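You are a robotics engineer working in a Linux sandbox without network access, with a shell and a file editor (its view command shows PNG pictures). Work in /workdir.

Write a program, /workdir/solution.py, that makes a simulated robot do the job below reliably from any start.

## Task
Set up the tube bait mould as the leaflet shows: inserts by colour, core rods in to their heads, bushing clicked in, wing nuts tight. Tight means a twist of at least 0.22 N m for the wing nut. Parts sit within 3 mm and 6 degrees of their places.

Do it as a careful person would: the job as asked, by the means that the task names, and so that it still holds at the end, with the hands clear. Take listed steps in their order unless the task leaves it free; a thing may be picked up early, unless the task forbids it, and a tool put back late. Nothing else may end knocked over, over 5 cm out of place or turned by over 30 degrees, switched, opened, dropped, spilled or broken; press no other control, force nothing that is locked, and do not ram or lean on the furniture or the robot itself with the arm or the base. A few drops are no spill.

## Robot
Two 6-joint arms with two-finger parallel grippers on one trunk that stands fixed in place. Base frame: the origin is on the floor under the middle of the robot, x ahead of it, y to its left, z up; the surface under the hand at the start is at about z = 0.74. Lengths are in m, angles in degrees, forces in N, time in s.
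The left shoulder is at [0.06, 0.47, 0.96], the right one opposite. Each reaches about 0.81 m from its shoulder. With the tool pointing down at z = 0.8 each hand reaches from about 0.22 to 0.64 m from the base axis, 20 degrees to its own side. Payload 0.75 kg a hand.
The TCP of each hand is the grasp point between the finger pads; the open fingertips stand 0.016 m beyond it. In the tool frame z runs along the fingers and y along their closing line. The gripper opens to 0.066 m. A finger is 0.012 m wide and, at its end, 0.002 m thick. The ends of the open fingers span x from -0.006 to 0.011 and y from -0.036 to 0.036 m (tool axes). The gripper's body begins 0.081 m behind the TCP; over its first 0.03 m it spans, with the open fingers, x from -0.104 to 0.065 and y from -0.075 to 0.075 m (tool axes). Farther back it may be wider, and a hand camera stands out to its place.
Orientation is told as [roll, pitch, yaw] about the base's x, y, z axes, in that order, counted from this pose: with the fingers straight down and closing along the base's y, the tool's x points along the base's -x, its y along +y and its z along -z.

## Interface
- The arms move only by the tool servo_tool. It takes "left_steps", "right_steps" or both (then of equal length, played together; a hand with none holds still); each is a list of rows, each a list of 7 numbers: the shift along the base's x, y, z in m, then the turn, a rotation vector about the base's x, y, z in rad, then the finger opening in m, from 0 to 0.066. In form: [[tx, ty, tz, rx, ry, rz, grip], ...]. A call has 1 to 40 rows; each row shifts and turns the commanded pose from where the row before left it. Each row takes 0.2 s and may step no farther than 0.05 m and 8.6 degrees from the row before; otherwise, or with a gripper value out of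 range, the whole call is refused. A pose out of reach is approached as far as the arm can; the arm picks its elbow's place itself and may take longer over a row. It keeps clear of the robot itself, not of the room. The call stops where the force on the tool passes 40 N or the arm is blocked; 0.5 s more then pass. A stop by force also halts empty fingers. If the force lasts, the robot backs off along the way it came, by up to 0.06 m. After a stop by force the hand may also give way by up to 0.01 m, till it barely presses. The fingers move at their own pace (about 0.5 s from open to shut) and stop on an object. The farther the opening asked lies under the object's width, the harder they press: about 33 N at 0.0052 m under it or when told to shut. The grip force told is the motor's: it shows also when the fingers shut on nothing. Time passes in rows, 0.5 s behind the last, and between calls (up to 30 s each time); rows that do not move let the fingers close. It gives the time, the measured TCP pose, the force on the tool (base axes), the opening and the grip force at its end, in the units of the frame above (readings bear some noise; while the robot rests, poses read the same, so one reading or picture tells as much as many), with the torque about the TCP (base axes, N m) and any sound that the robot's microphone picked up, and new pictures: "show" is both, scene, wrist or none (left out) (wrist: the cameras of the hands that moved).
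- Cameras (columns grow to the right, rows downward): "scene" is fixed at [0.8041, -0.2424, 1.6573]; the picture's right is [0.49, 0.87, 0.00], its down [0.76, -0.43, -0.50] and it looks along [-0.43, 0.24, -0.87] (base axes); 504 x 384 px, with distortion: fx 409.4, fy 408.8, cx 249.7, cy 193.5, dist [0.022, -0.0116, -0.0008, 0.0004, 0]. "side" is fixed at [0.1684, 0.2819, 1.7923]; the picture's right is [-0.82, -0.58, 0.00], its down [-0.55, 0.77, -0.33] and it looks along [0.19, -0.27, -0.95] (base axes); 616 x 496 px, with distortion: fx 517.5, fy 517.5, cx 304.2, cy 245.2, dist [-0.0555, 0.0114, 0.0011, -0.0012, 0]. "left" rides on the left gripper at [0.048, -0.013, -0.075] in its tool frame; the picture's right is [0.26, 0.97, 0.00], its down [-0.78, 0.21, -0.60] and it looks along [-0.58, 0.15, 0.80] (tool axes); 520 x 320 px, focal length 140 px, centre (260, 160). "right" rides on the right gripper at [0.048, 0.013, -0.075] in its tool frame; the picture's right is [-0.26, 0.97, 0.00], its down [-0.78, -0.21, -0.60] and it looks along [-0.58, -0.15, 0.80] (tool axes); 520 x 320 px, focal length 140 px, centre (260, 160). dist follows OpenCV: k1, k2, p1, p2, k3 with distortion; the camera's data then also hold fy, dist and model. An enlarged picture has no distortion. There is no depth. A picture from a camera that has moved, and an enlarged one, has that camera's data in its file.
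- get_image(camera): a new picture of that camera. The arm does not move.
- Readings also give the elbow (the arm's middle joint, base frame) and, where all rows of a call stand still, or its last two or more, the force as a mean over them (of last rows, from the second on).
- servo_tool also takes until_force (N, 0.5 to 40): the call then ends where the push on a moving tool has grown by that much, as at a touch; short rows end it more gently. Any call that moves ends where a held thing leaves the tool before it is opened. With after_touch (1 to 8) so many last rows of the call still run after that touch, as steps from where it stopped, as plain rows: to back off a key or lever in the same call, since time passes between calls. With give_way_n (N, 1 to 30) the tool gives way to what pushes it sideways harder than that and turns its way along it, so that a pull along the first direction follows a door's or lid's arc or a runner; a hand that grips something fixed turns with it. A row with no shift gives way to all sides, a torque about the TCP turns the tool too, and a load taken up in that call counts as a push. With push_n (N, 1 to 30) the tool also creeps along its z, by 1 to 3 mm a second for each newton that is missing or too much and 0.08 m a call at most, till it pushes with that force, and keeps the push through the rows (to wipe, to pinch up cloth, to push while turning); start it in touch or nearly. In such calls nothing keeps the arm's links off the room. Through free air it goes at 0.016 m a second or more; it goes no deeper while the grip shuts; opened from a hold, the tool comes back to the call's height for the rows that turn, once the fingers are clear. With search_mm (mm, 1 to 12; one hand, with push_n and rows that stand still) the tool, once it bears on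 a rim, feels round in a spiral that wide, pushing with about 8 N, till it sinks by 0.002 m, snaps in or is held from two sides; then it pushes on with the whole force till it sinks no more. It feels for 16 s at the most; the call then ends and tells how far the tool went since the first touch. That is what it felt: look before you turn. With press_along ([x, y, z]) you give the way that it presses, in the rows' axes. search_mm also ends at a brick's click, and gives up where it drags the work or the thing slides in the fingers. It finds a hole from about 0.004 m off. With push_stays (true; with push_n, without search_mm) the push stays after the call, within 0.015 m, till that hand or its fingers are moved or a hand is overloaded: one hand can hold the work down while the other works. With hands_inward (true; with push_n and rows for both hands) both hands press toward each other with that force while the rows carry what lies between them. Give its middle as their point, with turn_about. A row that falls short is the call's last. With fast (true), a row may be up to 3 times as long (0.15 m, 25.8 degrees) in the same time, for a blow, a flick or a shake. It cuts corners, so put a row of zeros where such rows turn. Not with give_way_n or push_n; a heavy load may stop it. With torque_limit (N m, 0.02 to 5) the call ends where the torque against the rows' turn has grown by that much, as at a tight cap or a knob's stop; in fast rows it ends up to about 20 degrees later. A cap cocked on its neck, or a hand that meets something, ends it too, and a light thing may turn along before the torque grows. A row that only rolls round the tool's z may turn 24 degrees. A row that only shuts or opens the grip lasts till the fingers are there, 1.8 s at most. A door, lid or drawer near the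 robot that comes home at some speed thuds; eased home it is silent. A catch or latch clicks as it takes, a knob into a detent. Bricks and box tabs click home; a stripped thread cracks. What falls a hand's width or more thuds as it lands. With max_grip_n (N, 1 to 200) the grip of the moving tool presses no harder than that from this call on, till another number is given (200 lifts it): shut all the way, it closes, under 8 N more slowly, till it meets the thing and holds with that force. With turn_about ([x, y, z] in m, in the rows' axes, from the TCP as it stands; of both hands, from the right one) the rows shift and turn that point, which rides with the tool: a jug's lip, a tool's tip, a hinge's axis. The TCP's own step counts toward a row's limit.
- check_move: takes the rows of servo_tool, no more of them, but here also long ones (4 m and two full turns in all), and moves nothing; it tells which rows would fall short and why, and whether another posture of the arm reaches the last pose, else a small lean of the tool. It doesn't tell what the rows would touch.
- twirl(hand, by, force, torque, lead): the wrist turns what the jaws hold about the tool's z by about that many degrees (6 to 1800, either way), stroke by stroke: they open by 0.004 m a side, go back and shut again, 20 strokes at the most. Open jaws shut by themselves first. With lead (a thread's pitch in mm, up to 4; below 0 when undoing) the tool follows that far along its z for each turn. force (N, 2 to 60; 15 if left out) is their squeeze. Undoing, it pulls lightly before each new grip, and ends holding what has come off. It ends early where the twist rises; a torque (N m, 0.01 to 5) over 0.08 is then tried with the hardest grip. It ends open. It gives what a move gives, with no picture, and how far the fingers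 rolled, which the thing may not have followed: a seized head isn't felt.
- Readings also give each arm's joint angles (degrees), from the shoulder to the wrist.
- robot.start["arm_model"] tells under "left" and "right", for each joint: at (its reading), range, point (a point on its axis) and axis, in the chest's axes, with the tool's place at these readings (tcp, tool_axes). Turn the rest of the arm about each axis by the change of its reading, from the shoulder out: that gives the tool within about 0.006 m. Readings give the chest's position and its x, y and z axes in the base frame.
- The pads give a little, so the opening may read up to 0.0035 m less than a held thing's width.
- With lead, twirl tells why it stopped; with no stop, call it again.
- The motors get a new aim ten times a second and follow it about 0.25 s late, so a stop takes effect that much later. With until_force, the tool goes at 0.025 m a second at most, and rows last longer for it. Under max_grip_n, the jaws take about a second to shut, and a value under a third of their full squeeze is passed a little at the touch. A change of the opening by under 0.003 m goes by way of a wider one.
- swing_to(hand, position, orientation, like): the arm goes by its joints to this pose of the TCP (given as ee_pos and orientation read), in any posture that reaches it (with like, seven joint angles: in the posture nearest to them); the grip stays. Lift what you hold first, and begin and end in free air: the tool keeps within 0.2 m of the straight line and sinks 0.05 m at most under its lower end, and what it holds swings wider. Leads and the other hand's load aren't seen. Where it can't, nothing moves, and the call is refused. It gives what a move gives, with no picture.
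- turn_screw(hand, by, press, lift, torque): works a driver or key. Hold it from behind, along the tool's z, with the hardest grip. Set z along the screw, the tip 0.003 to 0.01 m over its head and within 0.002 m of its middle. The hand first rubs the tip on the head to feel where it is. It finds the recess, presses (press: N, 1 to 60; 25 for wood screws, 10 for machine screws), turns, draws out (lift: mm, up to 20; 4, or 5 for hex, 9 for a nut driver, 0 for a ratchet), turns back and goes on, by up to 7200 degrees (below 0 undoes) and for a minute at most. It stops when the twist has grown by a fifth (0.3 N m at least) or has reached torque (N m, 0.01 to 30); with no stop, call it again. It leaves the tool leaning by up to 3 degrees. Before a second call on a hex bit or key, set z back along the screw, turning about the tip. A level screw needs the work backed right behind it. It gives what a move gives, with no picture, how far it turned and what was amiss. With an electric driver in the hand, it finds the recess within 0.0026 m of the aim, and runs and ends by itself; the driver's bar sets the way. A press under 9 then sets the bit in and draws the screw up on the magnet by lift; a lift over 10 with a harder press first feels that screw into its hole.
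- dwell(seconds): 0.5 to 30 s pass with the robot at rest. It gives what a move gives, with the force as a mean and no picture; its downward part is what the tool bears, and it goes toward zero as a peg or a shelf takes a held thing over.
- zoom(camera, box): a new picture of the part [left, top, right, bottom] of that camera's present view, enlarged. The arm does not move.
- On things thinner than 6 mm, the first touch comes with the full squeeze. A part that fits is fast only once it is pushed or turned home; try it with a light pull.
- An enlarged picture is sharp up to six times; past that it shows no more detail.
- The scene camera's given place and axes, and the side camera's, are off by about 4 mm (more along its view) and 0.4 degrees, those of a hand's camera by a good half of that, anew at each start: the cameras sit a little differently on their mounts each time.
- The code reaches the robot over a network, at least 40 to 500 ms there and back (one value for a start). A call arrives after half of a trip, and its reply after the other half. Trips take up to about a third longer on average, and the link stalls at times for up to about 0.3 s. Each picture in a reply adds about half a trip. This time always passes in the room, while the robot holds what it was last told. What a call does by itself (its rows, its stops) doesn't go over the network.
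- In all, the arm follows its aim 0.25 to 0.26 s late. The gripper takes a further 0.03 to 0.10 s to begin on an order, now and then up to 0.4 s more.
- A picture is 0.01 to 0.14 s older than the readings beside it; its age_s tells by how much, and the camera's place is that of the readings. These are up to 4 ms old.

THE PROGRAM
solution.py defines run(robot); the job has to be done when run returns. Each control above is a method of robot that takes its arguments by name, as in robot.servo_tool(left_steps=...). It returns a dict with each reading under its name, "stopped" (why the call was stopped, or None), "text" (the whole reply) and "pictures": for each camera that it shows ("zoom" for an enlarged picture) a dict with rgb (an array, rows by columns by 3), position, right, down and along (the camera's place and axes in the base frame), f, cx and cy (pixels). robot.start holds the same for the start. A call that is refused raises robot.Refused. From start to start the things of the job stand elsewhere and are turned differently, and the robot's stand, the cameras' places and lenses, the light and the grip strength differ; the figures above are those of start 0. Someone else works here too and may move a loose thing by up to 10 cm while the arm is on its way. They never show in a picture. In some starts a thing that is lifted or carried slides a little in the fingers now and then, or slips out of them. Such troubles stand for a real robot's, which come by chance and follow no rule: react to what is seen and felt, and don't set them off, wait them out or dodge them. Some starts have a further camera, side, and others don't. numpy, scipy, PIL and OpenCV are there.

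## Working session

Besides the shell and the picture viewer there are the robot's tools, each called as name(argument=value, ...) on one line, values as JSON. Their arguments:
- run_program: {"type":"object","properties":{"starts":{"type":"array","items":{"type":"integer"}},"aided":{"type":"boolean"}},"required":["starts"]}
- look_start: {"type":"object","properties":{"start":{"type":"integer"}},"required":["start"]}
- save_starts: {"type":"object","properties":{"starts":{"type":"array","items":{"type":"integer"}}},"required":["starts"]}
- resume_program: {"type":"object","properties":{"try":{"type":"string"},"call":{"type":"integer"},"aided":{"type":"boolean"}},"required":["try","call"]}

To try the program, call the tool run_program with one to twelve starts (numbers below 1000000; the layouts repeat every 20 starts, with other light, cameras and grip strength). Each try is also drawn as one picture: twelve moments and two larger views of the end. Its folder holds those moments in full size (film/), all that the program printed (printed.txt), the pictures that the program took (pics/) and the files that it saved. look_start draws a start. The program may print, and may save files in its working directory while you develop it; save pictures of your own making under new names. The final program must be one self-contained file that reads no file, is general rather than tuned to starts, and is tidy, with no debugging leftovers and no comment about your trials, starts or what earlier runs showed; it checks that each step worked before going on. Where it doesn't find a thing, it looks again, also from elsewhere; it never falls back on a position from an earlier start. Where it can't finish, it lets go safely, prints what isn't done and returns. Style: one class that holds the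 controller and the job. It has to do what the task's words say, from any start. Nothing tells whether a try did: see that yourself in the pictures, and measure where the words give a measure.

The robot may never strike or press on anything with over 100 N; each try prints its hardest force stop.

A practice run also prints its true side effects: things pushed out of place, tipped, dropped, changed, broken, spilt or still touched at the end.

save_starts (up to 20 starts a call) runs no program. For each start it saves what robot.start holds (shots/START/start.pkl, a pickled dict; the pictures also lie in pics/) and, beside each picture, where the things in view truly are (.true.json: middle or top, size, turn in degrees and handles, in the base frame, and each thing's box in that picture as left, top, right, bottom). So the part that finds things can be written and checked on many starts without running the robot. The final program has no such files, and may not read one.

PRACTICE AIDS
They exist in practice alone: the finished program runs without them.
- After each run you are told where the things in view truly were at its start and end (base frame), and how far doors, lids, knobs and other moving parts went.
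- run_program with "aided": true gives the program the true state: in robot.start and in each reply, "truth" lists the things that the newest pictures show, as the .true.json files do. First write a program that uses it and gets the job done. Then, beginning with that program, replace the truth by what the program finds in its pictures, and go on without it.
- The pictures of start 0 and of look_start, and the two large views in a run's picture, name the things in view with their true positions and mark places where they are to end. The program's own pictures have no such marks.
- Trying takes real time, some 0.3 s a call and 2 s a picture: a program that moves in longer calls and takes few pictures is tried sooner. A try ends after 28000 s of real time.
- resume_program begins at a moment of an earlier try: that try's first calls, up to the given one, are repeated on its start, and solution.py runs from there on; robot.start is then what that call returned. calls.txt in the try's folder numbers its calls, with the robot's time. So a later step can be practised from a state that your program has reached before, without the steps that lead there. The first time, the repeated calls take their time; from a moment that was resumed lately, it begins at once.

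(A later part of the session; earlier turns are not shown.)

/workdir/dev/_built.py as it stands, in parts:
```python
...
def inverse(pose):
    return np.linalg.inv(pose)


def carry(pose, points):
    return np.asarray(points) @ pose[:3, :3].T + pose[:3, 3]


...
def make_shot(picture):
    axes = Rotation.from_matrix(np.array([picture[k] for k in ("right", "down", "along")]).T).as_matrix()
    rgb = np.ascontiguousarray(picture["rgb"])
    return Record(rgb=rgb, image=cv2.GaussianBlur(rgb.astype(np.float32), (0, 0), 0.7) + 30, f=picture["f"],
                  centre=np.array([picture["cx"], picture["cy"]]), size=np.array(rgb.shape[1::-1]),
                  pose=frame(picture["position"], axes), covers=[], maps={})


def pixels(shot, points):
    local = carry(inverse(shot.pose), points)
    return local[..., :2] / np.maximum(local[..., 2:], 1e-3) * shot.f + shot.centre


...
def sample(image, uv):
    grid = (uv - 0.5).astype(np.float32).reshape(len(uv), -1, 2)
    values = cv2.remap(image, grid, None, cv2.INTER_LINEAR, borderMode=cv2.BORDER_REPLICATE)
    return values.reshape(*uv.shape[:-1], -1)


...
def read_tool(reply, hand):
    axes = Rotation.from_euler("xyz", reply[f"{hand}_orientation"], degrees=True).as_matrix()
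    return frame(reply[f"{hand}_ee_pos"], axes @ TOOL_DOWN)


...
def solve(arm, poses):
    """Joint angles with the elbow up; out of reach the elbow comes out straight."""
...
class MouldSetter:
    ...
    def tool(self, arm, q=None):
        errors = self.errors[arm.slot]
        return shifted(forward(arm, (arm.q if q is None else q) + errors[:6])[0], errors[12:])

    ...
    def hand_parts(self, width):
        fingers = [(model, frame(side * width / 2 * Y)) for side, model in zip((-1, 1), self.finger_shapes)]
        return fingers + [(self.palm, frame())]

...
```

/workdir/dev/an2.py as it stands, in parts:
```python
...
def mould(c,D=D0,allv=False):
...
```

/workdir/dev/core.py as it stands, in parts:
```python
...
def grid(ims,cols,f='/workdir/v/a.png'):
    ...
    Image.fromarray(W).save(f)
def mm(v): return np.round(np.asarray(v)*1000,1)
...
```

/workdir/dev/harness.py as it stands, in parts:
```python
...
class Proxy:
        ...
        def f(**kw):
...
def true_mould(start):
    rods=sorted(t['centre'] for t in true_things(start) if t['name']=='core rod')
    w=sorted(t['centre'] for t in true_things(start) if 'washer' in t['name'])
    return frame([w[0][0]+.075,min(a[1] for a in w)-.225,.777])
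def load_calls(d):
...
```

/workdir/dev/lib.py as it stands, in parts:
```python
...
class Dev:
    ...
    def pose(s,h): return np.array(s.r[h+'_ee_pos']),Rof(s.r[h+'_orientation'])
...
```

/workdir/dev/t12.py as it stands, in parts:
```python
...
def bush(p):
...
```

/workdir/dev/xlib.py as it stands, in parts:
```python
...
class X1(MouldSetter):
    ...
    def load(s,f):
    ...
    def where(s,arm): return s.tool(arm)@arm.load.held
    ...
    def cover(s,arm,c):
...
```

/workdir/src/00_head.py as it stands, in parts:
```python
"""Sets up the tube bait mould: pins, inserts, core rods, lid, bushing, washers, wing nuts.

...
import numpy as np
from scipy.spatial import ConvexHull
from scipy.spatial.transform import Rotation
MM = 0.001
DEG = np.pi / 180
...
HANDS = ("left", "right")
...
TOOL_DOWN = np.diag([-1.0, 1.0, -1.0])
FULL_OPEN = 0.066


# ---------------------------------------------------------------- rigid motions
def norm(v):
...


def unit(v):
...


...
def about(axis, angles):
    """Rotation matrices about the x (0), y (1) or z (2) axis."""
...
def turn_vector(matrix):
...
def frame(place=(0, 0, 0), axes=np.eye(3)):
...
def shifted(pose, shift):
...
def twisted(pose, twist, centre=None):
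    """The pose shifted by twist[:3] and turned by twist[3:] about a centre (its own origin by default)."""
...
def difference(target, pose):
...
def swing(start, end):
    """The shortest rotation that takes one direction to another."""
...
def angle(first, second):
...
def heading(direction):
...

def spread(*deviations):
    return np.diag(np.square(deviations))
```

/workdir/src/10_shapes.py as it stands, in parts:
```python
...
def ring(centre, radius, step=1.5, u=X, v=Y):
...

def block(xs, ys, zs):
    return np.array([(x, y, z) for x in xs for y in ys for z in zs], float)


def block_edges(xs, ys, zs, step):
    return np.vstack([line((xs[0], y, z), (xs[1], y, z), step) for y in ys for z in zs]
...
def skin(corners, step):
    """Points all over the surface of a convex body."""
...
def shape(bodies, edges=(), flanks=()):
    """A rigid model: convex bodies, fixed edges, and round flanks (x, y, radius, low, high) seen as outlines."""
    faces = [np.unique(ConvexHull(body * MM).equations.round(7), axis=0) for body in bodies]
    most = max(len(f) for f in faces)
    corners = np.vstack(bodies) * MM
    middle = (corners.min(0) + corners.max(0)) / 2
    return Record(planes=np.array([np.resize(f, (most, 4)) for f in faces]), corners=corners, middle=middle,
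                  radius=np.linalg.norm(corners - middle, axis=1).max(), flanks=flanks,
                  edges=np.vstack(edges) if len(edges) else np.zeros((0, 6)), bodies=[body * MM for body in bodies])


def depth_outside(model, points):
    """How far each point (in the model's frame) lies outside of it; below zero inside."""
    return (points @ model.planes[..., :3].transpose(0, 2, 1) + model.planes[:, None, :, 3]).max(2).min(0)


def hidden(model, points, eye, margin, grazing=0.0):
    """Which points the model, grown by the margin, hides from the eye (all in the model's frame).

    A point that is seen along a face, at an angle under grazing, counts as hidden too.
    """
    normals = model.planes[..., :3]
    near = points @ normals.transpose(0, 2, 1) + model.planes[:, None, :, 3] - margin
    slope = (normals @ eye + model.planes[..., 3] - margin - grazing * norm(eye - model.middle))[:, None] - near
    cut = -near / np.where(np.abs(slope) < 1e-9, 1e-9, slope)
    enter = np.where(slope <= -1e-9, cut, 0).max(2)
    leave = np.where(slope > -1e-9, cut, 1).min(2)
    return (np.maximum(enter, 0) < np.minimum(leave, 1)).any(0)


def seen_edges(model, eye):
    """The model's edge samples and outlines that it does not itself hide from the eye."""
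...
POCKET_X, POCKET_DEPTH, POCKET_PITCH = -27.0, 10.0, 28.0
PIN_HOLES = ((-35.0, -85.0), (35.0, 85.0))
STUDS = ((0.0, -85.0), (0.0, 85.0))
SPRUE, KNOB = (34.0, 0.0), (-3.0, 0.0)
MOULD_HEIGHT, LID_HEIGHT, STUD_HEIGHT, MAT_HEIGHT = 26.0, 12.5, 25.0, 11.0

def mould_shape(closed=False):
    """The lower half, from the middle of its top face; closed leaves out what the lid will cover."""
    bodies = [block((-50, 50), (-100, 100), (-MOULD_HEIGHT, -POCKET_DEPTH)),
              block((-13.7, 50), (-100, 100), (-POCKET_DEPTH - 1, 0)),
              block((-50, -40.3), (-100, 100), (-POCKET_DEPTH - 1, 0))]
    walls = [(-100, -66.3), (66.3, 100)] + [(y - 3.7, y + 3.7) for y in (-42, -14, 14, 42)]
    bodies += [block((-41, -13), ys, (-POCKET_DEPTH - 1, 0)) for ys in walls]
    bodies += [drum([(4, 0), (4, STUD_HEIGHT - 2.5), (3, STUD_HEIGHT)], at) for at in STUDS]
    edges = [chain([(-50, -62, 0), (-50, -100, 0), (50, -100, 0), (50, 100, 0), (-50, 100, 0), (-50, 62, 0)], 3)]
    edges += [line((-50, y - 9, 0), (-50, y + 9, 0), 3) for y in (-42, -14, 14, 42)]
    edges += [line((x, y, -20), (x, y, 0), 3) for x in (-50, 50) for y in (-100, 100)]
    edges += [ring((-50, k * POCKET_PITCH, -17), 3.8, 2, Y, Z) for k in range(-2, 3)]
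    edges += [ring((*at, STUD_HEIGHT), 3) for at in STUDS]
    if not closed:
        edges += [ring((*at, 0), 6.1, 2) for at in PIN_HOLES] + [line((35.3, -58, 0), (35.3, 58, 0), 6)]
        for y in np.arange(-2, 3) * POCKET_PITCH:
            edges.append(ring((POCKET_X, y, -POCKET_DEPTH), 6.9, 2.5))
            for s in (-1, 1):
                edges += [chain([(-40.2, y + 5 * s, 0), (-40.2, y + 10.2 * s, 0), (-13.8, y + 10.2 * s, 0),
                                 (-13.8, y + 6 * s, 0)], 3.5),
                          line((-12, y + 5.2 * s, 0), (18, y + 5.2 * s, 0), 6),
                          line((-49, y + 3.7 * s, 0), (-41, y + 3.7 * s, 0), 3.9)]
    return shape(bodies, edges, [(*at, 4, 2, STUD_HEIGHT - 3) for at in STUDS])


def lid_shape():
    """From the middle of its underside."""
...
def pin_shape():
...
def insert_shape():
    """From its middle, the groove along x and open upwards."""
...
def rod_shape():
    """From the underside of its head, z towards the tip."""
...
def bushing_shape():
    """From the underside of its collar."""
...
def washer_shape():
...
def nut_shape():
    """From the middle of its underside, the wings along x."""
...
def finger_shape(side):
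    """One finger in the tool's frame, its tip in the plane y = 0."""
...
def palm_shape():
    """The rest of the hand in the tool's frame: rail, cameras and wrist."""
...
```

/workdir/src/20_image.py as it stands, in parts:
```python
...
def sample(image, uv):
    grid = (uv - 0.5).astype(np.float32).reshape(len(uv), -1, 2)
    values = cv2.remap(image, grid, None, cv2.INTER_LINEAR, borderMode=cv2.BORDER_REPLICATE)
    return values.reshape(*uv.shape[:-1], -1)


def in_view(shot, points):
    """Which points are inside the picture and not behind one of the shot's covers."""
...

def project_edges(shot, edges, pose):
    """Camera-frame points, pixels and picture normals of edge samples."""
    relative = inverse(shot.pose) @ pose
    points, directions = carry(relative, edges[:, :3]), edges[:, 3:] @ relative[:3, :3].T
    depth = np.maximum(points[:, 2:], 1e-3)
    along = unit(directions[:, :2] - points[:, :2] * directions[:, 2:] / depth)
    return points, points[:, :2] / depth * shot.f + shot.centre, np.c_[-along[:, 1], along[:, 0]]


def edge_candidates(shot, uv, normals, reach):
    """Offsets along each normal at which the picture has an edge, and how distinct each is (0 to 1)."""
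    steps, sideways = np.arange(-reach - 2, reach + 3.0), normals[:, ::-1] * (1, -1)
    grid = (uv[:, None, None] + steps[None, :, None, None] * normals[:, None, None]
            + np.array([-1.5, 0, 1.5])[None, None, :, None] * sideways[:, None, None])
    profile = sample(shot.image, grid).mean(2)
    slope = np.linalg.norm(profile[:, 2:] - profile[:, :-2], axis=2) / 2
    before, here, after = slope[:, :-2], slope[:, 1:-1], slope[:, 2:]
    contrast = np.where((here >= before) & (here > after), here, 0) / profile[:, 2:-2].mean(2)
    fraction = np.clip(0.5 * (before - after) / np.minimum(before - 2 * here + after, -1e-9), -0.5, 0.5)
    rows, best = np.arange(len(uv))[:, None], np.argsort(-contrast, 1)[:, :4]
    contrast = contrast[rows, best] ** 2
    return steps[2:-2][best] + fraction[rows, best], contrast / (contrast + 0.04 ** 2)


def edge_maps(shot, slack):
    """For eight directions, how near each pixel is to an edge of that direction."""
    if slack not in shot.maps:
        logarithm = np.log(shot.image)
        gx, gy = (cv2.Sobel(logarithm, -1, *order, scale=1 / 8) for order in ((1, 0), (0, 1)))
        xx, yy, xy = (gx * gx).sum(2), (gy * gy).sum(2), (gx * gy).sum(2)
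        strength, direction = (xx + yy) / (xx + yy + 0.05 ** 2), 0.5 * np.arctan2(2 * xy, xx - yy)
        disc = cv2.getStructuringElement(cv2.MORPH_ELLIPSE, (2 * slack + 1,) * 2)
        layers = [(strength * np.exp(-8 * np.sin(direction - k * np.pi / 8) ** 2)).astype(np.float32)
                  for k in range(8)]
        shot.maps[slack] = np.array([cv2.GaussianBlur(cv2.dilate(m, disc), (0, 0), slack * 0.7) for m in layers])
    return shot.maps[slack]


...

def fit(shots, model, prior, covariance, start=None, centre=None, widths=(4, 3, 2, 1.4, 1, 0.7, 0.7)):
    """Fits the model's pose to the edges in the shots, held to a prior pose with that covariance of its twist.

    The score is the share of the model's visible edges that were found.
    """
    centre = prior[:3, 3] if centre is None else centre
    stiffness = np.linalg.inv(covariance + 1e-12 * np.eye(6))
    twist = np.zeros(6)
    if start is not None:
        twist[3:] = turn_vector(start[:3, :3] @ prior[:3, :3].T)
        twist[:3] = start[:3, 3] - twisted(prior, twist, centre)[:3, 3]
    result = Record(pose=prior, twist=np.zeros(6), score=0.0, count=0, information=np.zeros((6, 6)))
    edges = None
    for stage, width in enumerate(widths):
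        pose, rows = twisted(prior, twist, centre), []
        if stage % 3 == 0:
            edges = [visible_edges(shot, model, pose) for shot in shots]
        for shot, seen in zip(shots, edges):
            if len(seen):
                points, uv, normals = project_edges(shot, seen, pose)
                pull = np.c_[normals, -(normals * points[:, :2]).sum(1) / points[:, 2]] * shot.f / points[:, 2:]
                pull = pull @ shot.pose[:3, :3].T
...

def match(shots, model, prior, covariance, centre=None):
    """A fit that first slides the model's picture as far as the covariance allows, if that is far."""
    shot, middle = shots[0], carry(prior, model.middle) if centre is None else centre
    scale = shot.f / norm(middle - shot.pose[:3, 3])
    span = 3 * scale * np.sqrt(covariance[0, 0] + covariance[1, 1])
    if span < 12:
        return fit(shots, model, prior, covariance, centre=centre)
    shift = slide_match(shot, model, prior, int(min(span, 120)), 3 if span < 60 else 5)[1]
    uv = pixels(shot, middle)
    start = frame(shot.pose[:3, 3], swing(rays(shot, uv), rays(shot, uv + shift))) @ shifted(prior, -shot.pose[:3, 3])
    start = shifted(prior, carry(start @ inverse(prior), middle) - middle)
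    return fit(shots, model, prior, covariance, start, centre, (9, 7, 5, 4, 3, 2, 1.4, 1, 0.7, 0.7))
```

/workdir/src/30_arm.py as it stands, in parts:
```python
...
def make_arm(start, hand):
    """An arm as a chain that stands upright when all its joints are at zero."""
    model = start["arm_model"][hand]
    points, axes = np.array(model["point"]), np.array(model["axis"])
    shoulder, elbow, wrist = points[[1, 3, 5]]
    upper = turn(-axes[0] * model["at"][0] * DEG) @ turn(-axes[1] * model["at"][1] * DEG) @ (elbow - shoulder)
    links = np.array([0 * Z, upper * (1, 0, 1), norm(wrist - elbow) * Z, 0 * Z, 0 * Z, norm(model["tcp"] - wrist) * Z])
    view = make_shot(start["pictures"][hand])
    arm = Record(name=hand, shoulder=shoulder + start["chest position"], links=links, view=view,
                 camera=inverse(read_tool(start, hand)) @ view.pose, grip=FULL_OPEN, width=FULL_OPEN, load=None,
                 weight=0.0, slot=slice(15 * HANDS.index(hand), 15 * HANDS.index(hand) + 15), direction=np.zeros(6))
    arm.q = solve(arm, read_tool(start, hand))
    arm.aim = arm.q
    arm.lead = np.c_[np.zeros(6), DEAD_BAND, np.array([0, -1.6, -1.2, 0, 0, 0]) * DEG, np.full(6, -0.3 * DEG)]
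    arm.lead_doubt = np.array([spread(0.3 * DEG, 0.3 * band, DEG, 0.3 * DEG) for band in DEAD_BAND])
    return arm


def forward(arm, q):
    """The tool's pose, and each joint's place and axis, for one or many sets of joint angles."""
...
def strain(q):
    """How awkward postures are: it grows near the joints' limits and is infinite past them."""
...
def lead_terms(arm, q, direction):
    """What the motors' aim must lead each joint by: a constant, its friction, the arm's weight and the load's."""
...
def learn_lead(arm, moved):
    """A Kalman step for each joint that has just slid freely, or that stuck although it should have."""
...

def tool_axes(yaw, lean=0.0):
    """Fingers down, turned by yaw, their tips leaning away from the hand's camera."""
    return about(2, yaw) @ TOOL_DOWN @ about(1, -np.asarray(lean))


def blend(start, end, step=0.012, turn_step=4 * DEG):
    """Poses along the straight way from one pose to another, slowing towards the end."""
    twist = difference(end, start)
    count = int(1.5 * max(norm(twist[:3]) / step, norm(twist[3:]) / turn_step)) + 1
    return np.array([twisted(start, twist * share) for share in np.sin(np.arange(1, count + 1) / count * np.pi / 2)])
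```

```bash
cd /workdir/dev; cat > t14.py <<'E'
from harness import *
def tiles(s): return pickle.load(open(f'/workdir/runs/027_start{s}/tiles.pkl','rb'))
def ortho(T,cam,z=.755,res=.001):
    xs=np.arange(.75,.2,-res); ys=np.arange(.62,-.52,-res); P=np.stack([*np.meshgrid(xs,ys,indexing='ij'),np.full((len(xs),len(ys)),z)],-1)
    out=np.zeros(P.shape,np.uint8); best=np.full(P.shape[:2],9.)
    for c,at,p in T:
        if c!=cam or at is None: continue
        s=make_shot(p); uv=pixels(s,P); d=np.abs(P-at)[...,:2].max(-1); ok=(uv>0).all(-1)&(uv<s.size).all(-1)&(d<best)
        out[ok]=sample(s.rgb,uv)[ok]; best[ok]=d[ok]
    return out
if __name__=='__main__':
    grid([ortho(tiles(s),'scene') for s in (4,8)],1)
    grid([cv2.resize(ortho(tiles(s),'scene'),None,fx=.66,fy=.66,interpolation=cv2.INTER_AREA) for s in (6,15,3,12)],2,'/workdir/v/b.png')
    print([round(p['f']) for c,a,p in tiles(4)])
E
python t14.py
```

```text
[437, 974, 1420, 1914, 2226, 2530, 2610, 2613, 1046, 1481, 1792, 2087, 2384, 2613, 2613, 1109, 1395, 1672, 1966, 2290, 2571, 2610, 419, 1708, 1814, 1900, 1980, 2053, 2118, 2159, 1800, 1919, 2002, 2090, 2170, 2217, 2286, 1903, 1998, 2084, 2186, 2286, 2330, 2376]
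```

View /workdir/v/a.png

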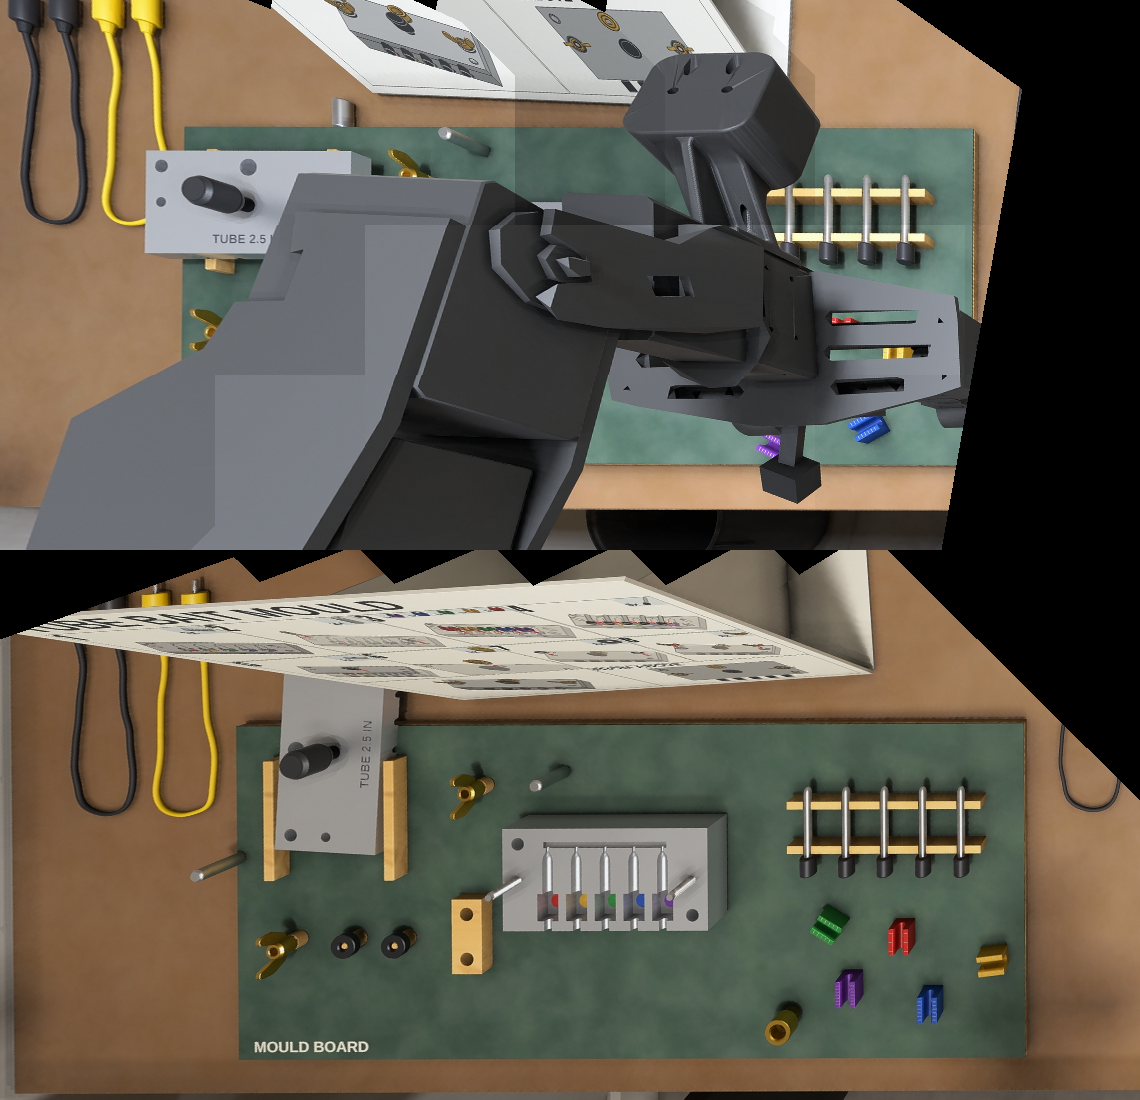

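View /workdir/v/b.png

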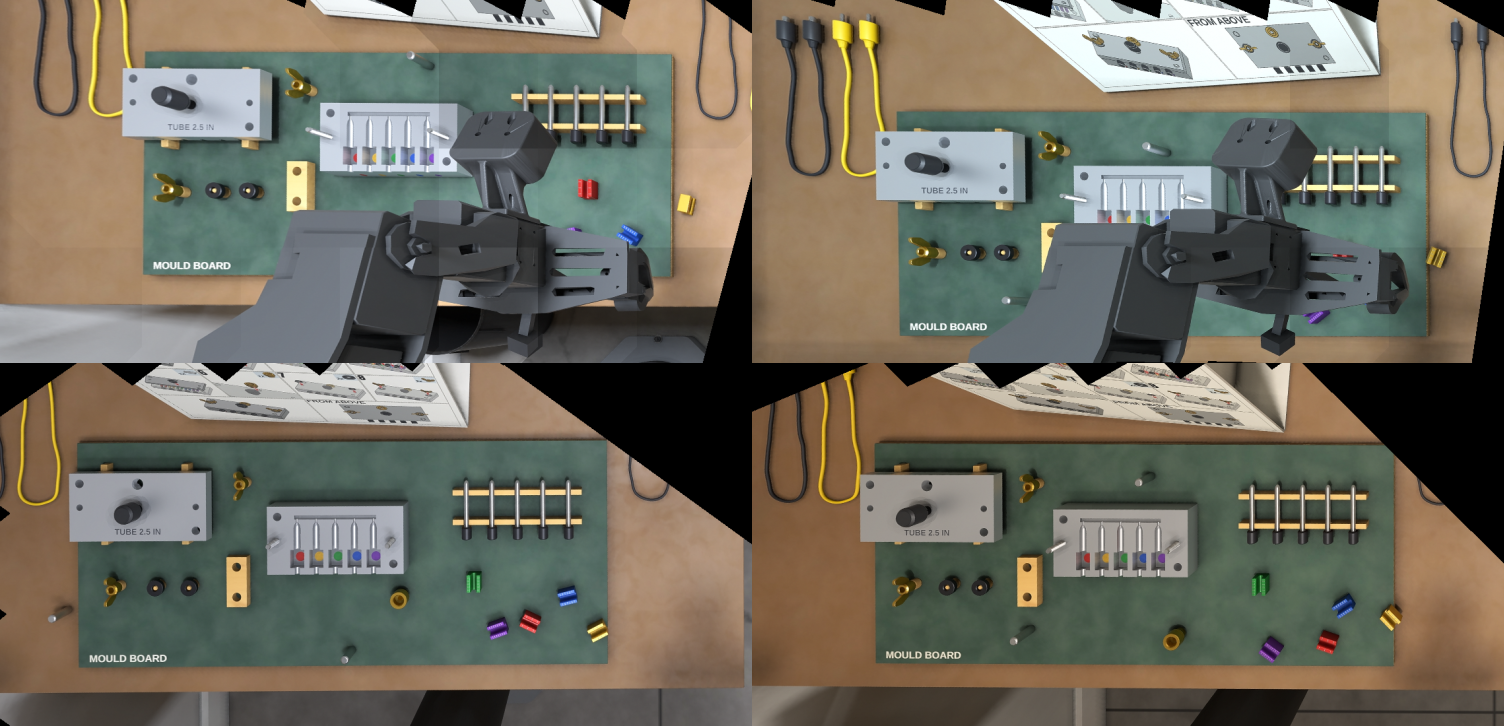

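```bash
cd /workdir/dev; cat > t15.py <<'E'
from xlib import *
for d in ('025_start1','021_start1'):
    J=X1.__new__(X1); J.__dict__.update(pickle.load(open(f'/workdir/runs/{d}/bush.pkl','rb'))); a=J.R
    L=load_calls('/workdir/runs/'+d); base=mould_shape(); print(mm(J.mould.pose[:3,3]))
    for c in L[1:]:
        if 71<=c[3]<=77:
            r=c[2]; a.q=solve(a,read_tool(r,'right')); T=J.tool(a); w=r['right_width']; out=[]
            for m,p in J.hand_parts(w):
                pts=np.vstack([skin(b,.002 if m is not J.palm else .008) for b in m.bodies]); loc=carry(inverse(J.mould.pose)@T@p,pts)
                dd=np.minimum(depth_outside(base,loc),depth_outside(J.mould.shape,loc)); k=dd.argmin(); out.append((mm(dd[k]),mm(pts[k])))
            print(c[3],mm(T[:3,3]),mm(w),r['right_force'],*out[1:])
E
python t15.py
```

```text
[439.2  -1.1 777.4]
71 [ 429.5 -146.5  858.1] 40.1 [0.0, 0.5, -4.9] (np.float64(47.4), array([-2. ,  1.7, 16.5])) (np.float64(113.0), array([ 65.,  26., -79.]))
72 [ 425.3 -132.4  803.8] 40.1 [0.6, 0.6, 3.7] (np.float64(5.4), array([6.8, 6. , 6.5])) (np.float64(66.4), array([ 65.,  26., -79.]))
73 [ 428.  -135.7  777.9] 39.1 [-1.3, -2.6, 7.9] (np.float64(-0.8), array([ 12.9,  16.2, -16.7])) (np.float64(43.4), array([ 59.2,   1.7, -79. ]))
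74 [ 428.5 -135.1  777.4] 39.4 [-6.2, -9.0, 5.2] (np.float64(-1.5), array([ 10.9,  15.8, -15.9])) (np.float64(43.1), array([ 59.2,   1.7, -79. ]))
75 [ 428.2 -135.4  777.3] 39.0 [-1.9, -5.6, -5.3] (np.float64(-1.4), array([ 12.9,  16.2, -16.7])) (np.float64(43.2), array([ 59.2,  26. , -79. ]))
76 [ 427.2 -132.1  778.2] 23.8 [-0.1, 0.1, -0.8] (np.float64(1.8), array([ 16.7,  17.4, -20.3])) (np.float64(44.3), array([ 53.4,  -8.7, -79. ]))
77 [ 427.5 -128.7  800. ] 23.8 [2.8, 1.4, -5.3] (np.float64(6.7), array([10.8,  9. , -0.1])) (np.float64(61.4), array([ 65., -26., -79.]))
[439.4  -1.  777.3]
71 [ 442.7 -145.2  857.3] 39.8 [-0.2, 0.8, -4.8] (np.float64(44.6), array([ 6.8,  3.9, 11.5])) (np.float64(116.5), array([ 59.2,  26. , -79. ]))
72 [ 426.6 -131.8  808.7] 39.8 [1.1, 0.9, 3.8] (np.float64(6.4), array([9. , 4.6, 9.9])) (np.float64(71.2), array([ 65.,  26., -79.]))
73 [ 428.4 -133.6  781.9] 39.5 [-0.2, -2.1, 6.3] (np.float64(-1.2), array([ 12.9,  14. , -11.7])) (np.float64(45.9), array([ 59.2,   1.7, -79. ]))
74 [ 428.3 -134.6  780.2] 39.7 [-6.2, -8.9, 3.2] (np.float64(-1.5), array([ 15.3,  15.1, -14.2])) (np.float64(44.5), array([ 59.2,  26. , -79. ]))
75 [ 429.1 -133.4  780.7] 39.6 [5.4, 4.8, -3.7] (np.float64(-1.4), array([ 12.9,  14. , -11.7])) (np.float64(44.6), array([ 59.2,  26. , -79. ]))
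76 [ 429.  -133.2  780.9] 23.9 [-0.8, -1.2, -0.8] (np.float64(3.3), array([ 16.3,  17. , -18.6])) (np.float64(44.6), array([ 59.2,  26. , -79. ]))
77 [ 429.6 -131.7  850.2] 0.2 [-1.4, -0.8, 3.3] (np.float64(42.2), array([ 8. ,  0. , 16.5])) (np.float64(109.4), array([ 36.,  26., -79.]))
```

```bash
cd /workdir; cp -r src src_old; python - <<'E'
s=open('src/00_head.py').read()
s=s.replace("from scipy.spatial import ConvexHull","from numpy.lib.stride_tricks import sliding_window_view\nfrom scipy.ndimage import maximum_filter1d\nfrom scipy.spatial import ConvexHull")
s=s.replace("FULL_OPEN = 0.066\n","FULL_OPEN = 0.066\nTABLE_LEVEL = 0.74\n")
s=s.replace('''def spread(*deviations):
    return np.diag(np.square(deviations))
''','''def spread(*deviations):
    return np.diag(np.square(deviations))


def doubt(across, height, tilt, yaw):
    """The covariance of a pose, from deviations in mm and degrees."""
    return spread(across * MM, across * MM, height * MM, tilt * DEG, tilt * DEG, yaw * DEG)


def lattice(*axes):
    return np.stack(np.meshgrid(*axes, indexing="ij"), -1).reshape(-1, len(axes)).astype(float)


def spins(count):
    return frame(axes=about(2, np.arange(count) * 2 * np.pi / count))


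def tool_axes(yaw, lean=0.0):
    """Fingers down, turned by yaw, their tips leaning away from the hand's camera."""
    return about(2, yaw) @ TOOL_DOWN @ about(1, -np.asarray(lean))
''')
open('src/00_head.py','w').write(s)

s=open('src/30_arm.py').read()
s=s[:s.index('def tool_axes')]+s[s.index('def blend'):]
s=s.replace('''                 weight=0.0, slot=slice(15 * HANDS.index(hand), 15 * HANDS.index(hand) + 15), direction=np.zeros(6))''',
'''                 slot=slice(15 * HANDS.index(hand), 15 * HANDS.index(hand) + 15), direction=np.zeros(6),
                 weight=0.0, fix=frame(), astray=True, parked=False, mat_tint=None)''')
open('src/30_arm.py','w').write(s)

s=open('src/10_shapes.py').read()
s=s.replace('''    return np.array([(x, y, z) for x in xs for y in ys for z in zs], float)


def block_edges''','''    return lattice(xs, ys, zs)


def block_edges''').replace('''def block(xs, ys, zs):
    return lattice(xs, ys, zs)


''','').replace('block((','lattice((')
s=s.replace('''radius=np.linalg.norm(corners - middle, axis=1).max(), flanks=flanks,''','''radius=np.linalg.norm(corners - middle, axis=1).max(), flanks=flanks, templates={},''')
a=s.index('def depth_outside'); b=s.index('def hidden'); s=s[:a]+s[b:]
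s=s.replace('def mould_shape(closed=False):\n    """The lower half, from the middle of its top face; closed leaves out what the lid will cover."""','def mould_shape():\n    """The lower half, from the middle of its top face."""')
a=s.index('    if not closed:'); b=s.index('    return shape(bodies, edges, [(*at, 4, 2')
s=s[:a]+''.join(l[4:] for l in s[a:b].splitlines(True)[1:])+s[b:]
s+='''
def hand_points(step):
    """Points on the hand in the tool's frame, each with the side to which it moves as the fingers open."""
    pad = lattice((-6, 0, 6), (0, 2), (10, 15.5)) * MM
    finger = np.vstack([pad] + [skin(body, step * k) for k, body in enumerate(finger_shape(1).bodies, 1)])
    palm = np.vstack([skin(body + 4 * MM * np.sign(body - body.mean(0)), 4 * step) for body in palm_shape().bodies])
    return np.vstack([np.c_[finger * (1, side, 1), np.full(len(finger), side)] for side in (-1, 1)]
                     + [np.c_[palm, np.zeros(len(palm))]])

'''
open('src/10_shapes.py','w').write(s)

s=open('src/20_image.py').read()
a=s.index('def project_edges'); b=s.index('def edge_candidates')
s=s[:a]+'''def project_edges(shot, edges, poses):
    """Camera-frame points, pixels and picture normals of edge samples, for one or many poses."""
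    relative = inverse(shot.pose) @ poses
    axes = relative[..., :3, :3].swapaxes(-1, -2)
    points, directions = edges[..., :3] @ axes + relative[..., None, :3, 3], edges[..., 3:] @ axes
    depth = np.maximum(points[..., 2:], 1e-3)
    along = unit(directions[..., :2] - points[..., :2] * directions[..., 2:] / depth)
    return points, points[..., :2] / depth * shot.f + shot.centre, along[..., ::-1] * (-1, 1)


def tints(shot, points):
    """The colour at each point, as two numbers that do not depend on brightness."""
    return np.log(sample(shot.image, pixels(shot, points))) @ np.array([[0.82, 0], [-0.41, 0.71], [-0.41, -0.71]])


'''+s[b:]
s=s.replace('''    grid = (uv - 0.5).astype(np.float32).reshape(len(uv), -1, 2)''','''    grid = (uv - 0.5).astype(np.float32).reshape(len(uv), -1, 2)''')
a=s.index('def edge_maps'); b=s.index('def fit(')
s=s[:a]+'''def edge_maps(shot, step):
    """For eight directions and every step pixels, how near an edge of that direction is (0 to 255)."""
    if not shot.maps:
        logarithm = np.log(shot.image)
        gx, gy = (cv2.Sobel(logarithm, -1, *order, scale=1 / 8) for order in ((1, 0), (0, 1)))
        xx, yy, xy = (gx * gx).sum(2), (gy * gy).sum(2), (gx * gy).sum(2)
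        strength, direction = (xx + yy) / (xx + yy + 0.05 ** 2), 0.5 * np.arctan2(2 * xy, xx - yy)
        shot.maps[0] = [(255 * strength * np.exp(-8 * np.sin(direction - k * np.pi / 8) ** 2)).astype(np.uint8)
                        for k in range(8)]
    if step not in shot.maps:
        disc = cv2.getStructuringElement(cv2.MORPH_ELLIPSE, (2 * step + 1,) * 2)
        maps = np.array([cv2.GaussianBlur(cv2.dilate(layer, disc), (0, 0), step * 0.7)[step // 2::step, step // 2::step]
                         for layer in shot.maps[0]])
        shot.maps[step] = np.maximum(maps - 0.5 * np.roll(maps, 4, 0), 0).astype(np.uint8)
    return shot.maps[step]


def template(model, direction):
    """A fixed number of the edge samples that show from about this direction."""
    if direction not in model.templates:
        edges = seen_edges(model, model.middle + 0.2 * unit(np.array(direction)))
        count = 64 if model.radius < 0.06 else 160
        model.templates[direction] = edges[np.linspace(0, len(edges) - 1, count).astype(int)]
    return model.templates[direction]


def sweep(shots, model, poses, offsets, slack):
    """How well the model's edges lie on those of the shots, for each pose and each shift of it (0 to 1)."""
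    centre, scores = carry(poses[0], model.middle), np.zeros((len(poses), len(offsets)), np.float32)
    for shot in shots:
        eyes = unit((inverse(poses) @ shot.pose[:, 3])[:, :3] - model.middle)
        edges = np.array([template(model, tuple(eye)) for eye in np.round(eyes * 5).astype(int).tolist()])
        _, uv, normals = project_edges(shot, edges, poses)
        layer = np.round(np.arctan2(normals[..., 1], normals[..., 0]) / np.pi * 8).astype(int) % 8
        step = max(1, round(slack * shot.f / norm(centre - shot.pose[:3, 3])))
        shifts = np.round((pixels(shot, centre + offsets) - pixels(shot, centre)) / step).clip(-90, 90).astype(int)
        low, size = shifts.min(0), np.ptp(shifts, axis=0) + 1
        maps = np.pad(edge_maps(shot, step), ((0, 0), (size[1],) * 2, (size[0],) * 2))
        windows = sliding_window_view(maps, size[::-1], (1, 2))
        u, v = np.moveaxis(np.clip(uv // step + low + size, 0, np.array(windows.shape[2:0:-1]) - 1).astype(int), -1, 0)
        for k in range(0, len(poses), 50):
            sums = windows[layer[k:k + 50], v[k:k + 50], u[k:k + 50]].sum(1, dtype=np.uint16)
            scores[k:k + 50] += sums[:, shifts[:, 1] - low[1], shifts[:, 0] - low[0]] / (255 * edges.shape[1])
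    return scores / len(shots)


def guesses(shots, model, poses, offsets, slack, count, apart=0.0):
    """The best few (score, pose) of a sweep: of different poses, or at least so far apart."""
    scores, best = sweep(shots, model, poses, offsets, slack), []
    for _ in range(count):
        pose, offset = np.unravel_index(scores.argmax(), scores.shape)
        if scores[pose, offset] > 0:
            best.append((float(scores[pose, offset]), shifted(poses[pose], offsets[offset])))
        if apart:
            scores[:, np.linalg.norm(offsets - offsets[offset], axis=1) < apart] = 0
        else:
            scores[(poses[:, :3, :3] * poses[pose, :3, :3]).sum((1, 2)) > 1 + 2 * np.cos(20 * DEG)] = 0
    return best


'''+s[b:]
s=s.replace("widths=(4, 3, 2, 1.4, 1, 0.7, 0.7)):","coarse=4.0, fine=0.7):")
s=s.replace('''    The score is the share of the model's visible edges that were found.''','''    Edges are sought first coarse and at last fine pixels away. The score is the share of them that was found.''')
s=s.replace('''    for stage, width in enumerate(widths):''','''    widths = [*np.geomspace(max(coarse, fine), fine, int(3 * np.log(max(coarse / fine, 1))) + 2), fine]
    for stage, width in enumerate(widths):''')
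a=s.index('def match(')
s=s[:a]+'''def scale_of(shot, pose):
    """Pixels for each metre at that pose."""
    return shot.f / norm(pose[:3, 3] - shot.pose[:3, 3])


def match(shot, model, prior, covariance, centre=None):
    """A fit that also starts from the best places of a sweep, if the covariance lets the model be far off."""
    middle = carry(prior, model.middle)
    across, yaw = (3 * np.sqrt(v) for v in (max(covariance[0, 0], covariance[1, 1]), covariance[5, 5]))
    slack = max(0.8 * MM, (across + min(yaw, 0.3) * model.radius) / 14)
    starts = [prior]
    if across * scale_of(shot, prior) > 10:
        steps, turns = (np.arange(-int(n), int(n) + 1) for n in (across / slack, yaw * model.radius / slack / 1.5))
        poses = np.array([twisted(prior, np.r_[0, 0, 0, k * 1.5 * slack / model.radius * Z], middle) for k in turns])
        starts += [pose for _, pose in guesses([shot], model, poses, lattice(steps, steps, [0]) * slack, slack, 2,
                                               3 * slack)]
    coarse = max(4.0, 1.2 * slack * scale_of(shot, prior))
    return max((fit([shot], model, prior, covariance, start, centre, coarse) for start in starts),
               key=lambda found: found.score)


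def agree(shots, model, prior, covariance):
    """A fit to several shots that may disagree a little; each shot scores it after a small fit of its own."""
    scale = scale_of(shots[0], prior)
    found = fit(shots, model, prior, covariance, centre=carry(prior, model.middle),
                coarse=min(14.0, (1.5 * MM + 0.03 * model.radius) * scale), fine=max(1.0, 0.4 * MM * scale))
    singles = [fit([shot], model, found.pose, doubt(0.6, 0.6, 0.6, 0.6)) for shot in shots]
    found.score = float(np.mean([single.score for single in singles]))
    return found


'''
open('src/20_image.py','w').write(s)
E
cat > src/15_kinds.py <<'E'

# ---------------------------------------------------------------- kinds of parts

def grips(point, width, depth=13, cost=0.0, yaws=(0,), leans=range(0, 360, 10)):
    """Ways to pinch a part at a point (mm): tool poses in its frame, its width there, and what each way costs."""
    axes = tool_axes(np.array(yaws)[:, None] * DEG, np.array(leans) * DEG).reshape(-1, 3, 3)
    return Record(poses=frame((np.array(point) - axes @ (1, 0, depth)) * MM, axes),
                  widths=np.full(len(axes), width * MM), costs=np.full(len(axes), cost))


def presses(top, opening):
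    """Ways to set the fingertips' lower corners on the top of a part."""
    leans = np.arange(-40, 41, 10)
    axes = tool_axes(0, leans * DEG)
    corners = np.c_[1 + 6 * np.sign(leans), 0 * leans, np.full(len(leans), 16)]
    return Record(poses=frame((top * Z - np.einsum("nab,nb->na", axes, corners)) * MM, axes), opening=opening * MM)


def resting(model, ups, count):
    """Poses of a model on a floor through the origin, with each of the directions up and turned count ways."""
    axes = (spins(count)[None, :, :3, :3] @ np.array([swing(unit(up), Z) for up in ups])[:, None]).reshape(-1, 3, 3)
    return frame(np.c_[-(axes @ model.middle)[:, :2], -(axes[:, 2] @ model.corners.T).min(1)], axes)


def distinct(poses, symmetries):
    """Leaves out the poses that look like an earlier one."""
    likeness = np.einsum("isk,jk->isj", (poses[:, None] @ symmetries)[..., :3, :3].reshape(len(poses), -1, 9),
                         poses[:, :3, :3].reshape(-1, 9)).max(1)
    return poses[~np.tril(likeness > 2.999, -1).any(1)]


def kind_of(name, model, ups, symmetries, holds=(), entry=0, course=((0, 0),), **more):
    """What is known of a kind of part.

    ups: the directions that point up when it rests, the usual one first. entry: the height above its seat (mm)
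    at which it meets the rim. course: the places that it passes in the fingers, each as a shift along (mm)
    and a turn about (degrees) its own z from the seat.
    """
    kind = Record(name=name, shape=model, ups=unit(np.array(ups)), symmetries=symmetries, fits=symmetries,
                  rests=[distinct(resting(model, [up], 48), symmetries) for up in ups], entry=entry * MM,
                  course=[frame(shift * MM * Z, about(2, yaw * DEG)) for shift, yaw in course],
                  points=np.vstack([skin(body, max(0.005, model.radius / 8)) for body in model.bodies]),
                  slack=max(MM, 0.05 * model.radius), large=model.radius > 0.06, weight=0.0, presses=None)
    if holds:
        kind.grips = Record(**{key: np.concatenate([vars(way)[key] for way in holds]) for key in vars(holds[0])})
    vars(kind).update(more)
    return kind


def part_kinds():
    round_, halves = spins(24), spins(2)
    either_end = np.vstack([round_, round_ @ frame(axes=about(0, np.pi))])
    kinds = [
        kind_of("mould", mould_shape(), [Z], spins(1)),
        kind_of("guide pin", pin_shape(), [Z, X], either_end,
                [grips((0, 0, 9), 12, 12), grips((0, 0, 3), 12, 13, 0.5), grips((0, 0, 5), 12, 15.5, 1.5)],
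                entry=14, course=[(6, 0)], presses=presses(15, 0)),
        kind_of("insert", insert_shape(), [Z, Y, -Z, X], halves,
                [grips((0, 0, 4.5), 19.7), grips((0, 0, 0), 19.7, 13, 0.5), grips((0, 0, -1), 25.7, 12, 1, [90])],
                entry=9.7, course=[(5, 0)], presses=presses(7.5, 12)),
        kind_of("core rod", rod_shape(), [X - 0.055 * Z, X], round_,
                [grips((0, 0, -10), 14.3), grips((0, 0, -10), 14.3, 14.5, 0.7)], entry=4, course=[(-4, 0), (0, 0)]),
        kind_of("lid", lid_shape(), [Z], spins(1),
                [grips((*KNOB, 31), 27.6, 8, 0, range(0, 360, 15), range(-30, 36, 5))], entry=25, weight=6.5),
        kind_of("bushing", bushing_shape(), [Z, -Z, X], round_,
                [grips((0, 0, 8), 25, 12), grips((0, 0, 5), 25, 12, 0.5)], entry=11, course=[(4, 0)],
                presses=presses(12, 19)),
        kind_of("washer", washer_shape(), [Z], either_end,
                [grips((0, 0, 0), 23.9), grips((0, 0, 1), 23.9, 15, 1.5)], entry=12.5, course=[(7, 0)]),
        kind_of("wing nut", nut_shape(), [Z, Y, Y - 0.53 * Z], halves,
                [grips((0, 0, 6), 16.9, 12), grips((0, 0, 15), 41, 12, 3, [90])], course=[(0, 0), (0, -45)],
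                fits=round_)]
    return {kind.name: kind for kind in kinds}


def leaflet(kinds):
    """The leaflet's steps in their order, each with its seat in the mould's frame."""
    rows = [k * POCKET_PITCH for k in range(2, -3, -1)]
    seats = ([("guide pin", (*at, 1)) for at in PIN_HOLES] + [("insert", (POCKET_X, y, -2)) for y in rows]
             + [("core rod", (-50, y, 0)) for y in rows] + [("lid", (0, 0, 0)), ("bushing", (*SPRUE, LID_HEIGHT))]
             + [("washer", (*at, LID_HEIGHT + 2.5)) for at in STUDS] + [("wing nut", (*at, STUD_HEIGHT)) for at in STUDS])
    return [Record(kind=kinds[name], seat=frame(np.array(place) * MM, about(1, np.pi / 2 * (name == "core rod"))),
                   tints=[], thing=None, done=False) for name, place in seats]


def levelled(kind, pose):
    """The pose set exactly on the nearest of the part's resting sides, if it nearly is on one."""
    ups = (kind.ups @ (pose @ kind.symmetries)[:, :3, :3].swapaxes(1, 2)).reshape(-1, 3)
    up = ups[ups[:, 2].argmax()]
    if angle(up, Z) > 6 * DEG:
        return pose
    return twisted(pose, np.r_[0, 0, 0, turn_vector(swing(up, Z))], carry(pose, kind.shape.middle))


def middle_of(thing):
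    return carry(thing.pose, thing.kind.shape.middle)


E
cat > src/40_motion.py <<'E'

class MouldSetter:
    """The controller of both arms, and the job."""

    def __init__(self, robot):
        self.robot, self.reply, self.sounds = robot, robot.start, ""
        self.arms = [make_arm(robot.start, hand) for hand in HANDS]
        self.errors, self.doubt = np.zeros(34), np.zeros((34, 34))
        self.fingers = [finger_shape(side) for side in (-1, 1)]
        self.hand, self.rough_hand = hand_points(4 * MM), hand_points(12 * MM)
        self.kinds = part_kinds()
        self.steps = leaflet(self.kinds)
        self.mould, self.landmark, self.things = None, self.kinds["mould"], []
        self.mat_level, self.mat = TABLE_LEVEL + MAT_HEIGHT * MM, None
        self.bare = np.zeros((len(GROUND_X), len(GROUND_Y)), np.uint8)
        self.random = np.random.default_rng(0)

    # ------------------------------------------------------------ where the hands truly are

    def tool(self, arm, q=None):
        errors = self.errors[arm.slot]
        return arm.fix @ shifted(forward(arm, (arm.q if q is None else q) + errors[:6])[0], errors[12:])

    def joints(self, arm, poses):
        errors = self.errors[arm.slot]
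        return solve(arm, shifted(inverse(arm.fix) @ poses, -errors[12:])) - errors[:6]

    def mount(self, arm):
        return twisted(arm.camera, self.errors[arm.slot][6:12])

    def forget(self, arm):
        """Starts the estimate of an arm's errors anew: joint offsets, the camera's mount, the shoulder's place."""
        self.errors[arm.slot] = self.doubt[arm.slot] = self.doubt[:, arm.slot] = 0
        self.doubt[arm.slot, arm.slot] = spread(*[DEG] * 3, *[3 * DEG] * 3, *[2.5 * MM] * 3, *[0.25 * DEG] * 3,
                                                *[3 * MM] * 3)
        arm.fix = frame()

    # ------------------------------------------------------------ moving

    def take(self, reply):
        self.reply = reply
        self.sounds += "".join(row for row in reply["text"].splitlines() if row.startswith("heard"))
        for arm in self.arms:
            arm.q, arm.width = solve(arm, read_tool(reply, arm.name)), reply[f"{arm.name}_width"]
            if arm.load:
                arm.load.pose = self.tool(arm) @ arm.load.held

    def drive(self, arm, path, free=True, **options):
        """Follows joint angles row by row, with the aim leading by friction and sag. Gives why it stopped."""
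        start = before = arm.q
        aims = [arm.aim]
        for q in path:
            arm.direction = np.clip(arm.direction + (q - before) / (0.04 * DEG), -1, 1)
            aims.append(q + (arm.lead * lead_terms(arm, q, arm.direction)).sum(1))
            before = q
        poses = forward(arm, np.array(aims))[0]
        rows = []
        for last, pose in zip(poses, poses[1:]):
            step = difference(pose, last)
            count = int(max(norm(step[:3]) / 0.049, norm(step[3:]) / (8.5 * DEG))) + 1
            rows += [[*map(float, step / count), float(arm.grip)]] * count
        arm.aim, arm.parked = aims[-1], False
        for first in range(0, len(rows), 40):
            self.take(self.robot.servo_tool(**{f"{arm.name}_steps": rows[first:first + 40]}, **options))
            if self.reply["stopped"] or "out of reach" in self.reply["text"]:
                self.relax(arm)
                arm.astray = True
                return self.reply["stopped"] or "out of reach"
        if free and not arm.astray:
            learn_lead(arm, arm.q - start)
        return None

    def relax(self, arm):
        """Notes the aim at which each joint is in the middle of its friction."""
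        arm.direction = np.zeros(6)
        arm.aim = arm.q + (arm.lead * lead_terms(arm, arm.q, arm.direction)).sum(1)

    def renew_aim(self, arm):
        """In free air: gives the commanded pose a known value again, as is needed after a stop."""
        self.relax(arm)
        pose = forward(arm, arm.aim)[0]
        angles = Rotation.from_matrix(pose[:3, :3] @ TOOL_DOWN).as_euler("xyz", degrees=True)
        self.take(self.robot.swing_to(hand=arm.name, position=pose[:3, 3].tolist(), orientation=angles.tolist()))
        arm.astray = False

    def follow(self, arm, poses, free=True):
        """Drives through tool poses; a stop or a lost part is an error."""
        stopped = self.drive(arm, self.joints(arm, poses), free)
        if arm.load and arm.width < 2 * MM:
            name = self.unload(arm).kind.name
            raise RuntimeError(f"the {name} left the fingers")
        if stopped:
            raise RuntimeError(f"the {arm.name} arm stopped: {stopped}")

    def glide(self, arm, pose, step=0.012, free=True):
        self.follow(arm, blend(self.tool(arm), pose, step), free)

    def settle(self, arm, pose, tolerance, tries=3):
        """Glides to a pose, and again while the soft joints leave the tool off it. Gives what is left."""
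        for _ in range(tries):
            self.glide(arm, pose, 0.008)
            miss = difference(pose, self.tool(arm))[:3]
            if norm(miss * (1, 1, 0.4)) < tolerance:
                break
        return norm(miss)

    def set_grip(self, arm, width):
        """Moves the fingers while the arm stays put."""
        before = arm.aim
        self.relax(arm)
        step = difference(forward(arm, arm.aim)[0], forward(arm, before)[0])
        rows = [[*map(float, step / 2), arm.grip]] * 2 + [[0.0] * 6 + [float(np.clip(width, 0, FULL_OPEN))]]
        arm.grip = rows[-1][-1]
        self.take(self.robot.servo_tool(**{f"{arm.name}_steps": rows}))

    def unload(self, arm):
        thing, arm.load, arm.weight = arm.load, None, 0.0
        return thing

    def withdraw(self, arm, height=0.035):
        """Moves the hand up, square to the fingers' closing line so that it clears what lies between them."""
        tool = self.tool(arm)
        self.glide(arm, shifted(tool, height * unit(Z - tool[:3, 1] * tool[2, 1])), 0.01, free=False)

    def travel(self, arm, pose):
        """Goes to a pose by the joints, raised wherever the hand or its load would come near something."""
        for other in self.arms:
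            if other is not arm and not other.parked and pose is not None:
                self.park(other)
        self.fly(arm, pose)

    def park(self, arm):
        self.fly(arm, frame((0.3, arm.shoulder[1], 1.0), tool_axes(0)))
        arm.parked = True

    def fly(self, arm, pose):
        arm.fix = frame()
        relief = self.relief(0.02, arm.load, lowest=self.mat_level + 0.03)
        if arm.astray:
            lift = 0.01 - self.gaps(self.tool(arm)[None], arm.width, [relief], self.hand_and_load(arm))[0, 0]
            if lift > 0.003:
                self.glide(arm, shifted(self.tool(arm), min(lift, 0.08) * Z), free=False)
            self.renew_aim(arm)
        start, change = self.tool(arm), self.joints(arm, pose) - arm.q
        marks = self.tool(arm, arm.q + np.linspace(0, 1, 11)[:, None] * change)
        length = np.abs([difference(b, a) for a, b in zip(marks, marks[1:])]).sum(0)
        count = int(1.5 * max(norm(length[:3]) / 0.04, norm(length[3:]) / (8 * DEG))) + 3
        way = self.tool(arm, arm.q + (1 - np.cos(np.linspace(0, np.pi, count)))[:, None] / 2 * change)
        needed = way[:, 2, 3] + 0.01 - self.gaps(way, arm.width, [relief], self.hand_and_load(arm))[0]
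        way[:, 2, 3] = np.maximum(way[:, 2, 3], np.minimum(maximum_filter1d(needed, 5), way[:, 2, 3] + 0.1))
        self.follow(arm, np.vstack([blend(start, way[0], 0.02), way[1:-1], blend(way[-1], pose, 0.015)]))

E
cat > src/50_seeing.py <<'E'
    # ------------------------------------------------------------ looking

    def aim_shot(self, arm, shot, subject=None):
        """Gives a shot the camera's true pose and all that may hide the subject."""
        tool = self.tool(arm)
        shot.pose = tool @ self.mount(arm)
        shot.covers = [(model, tool @ frame(side * arm.width / 2 * Y), 0.7 * MM)
                       for side, model in zip((-1, 1), self.fingers)]
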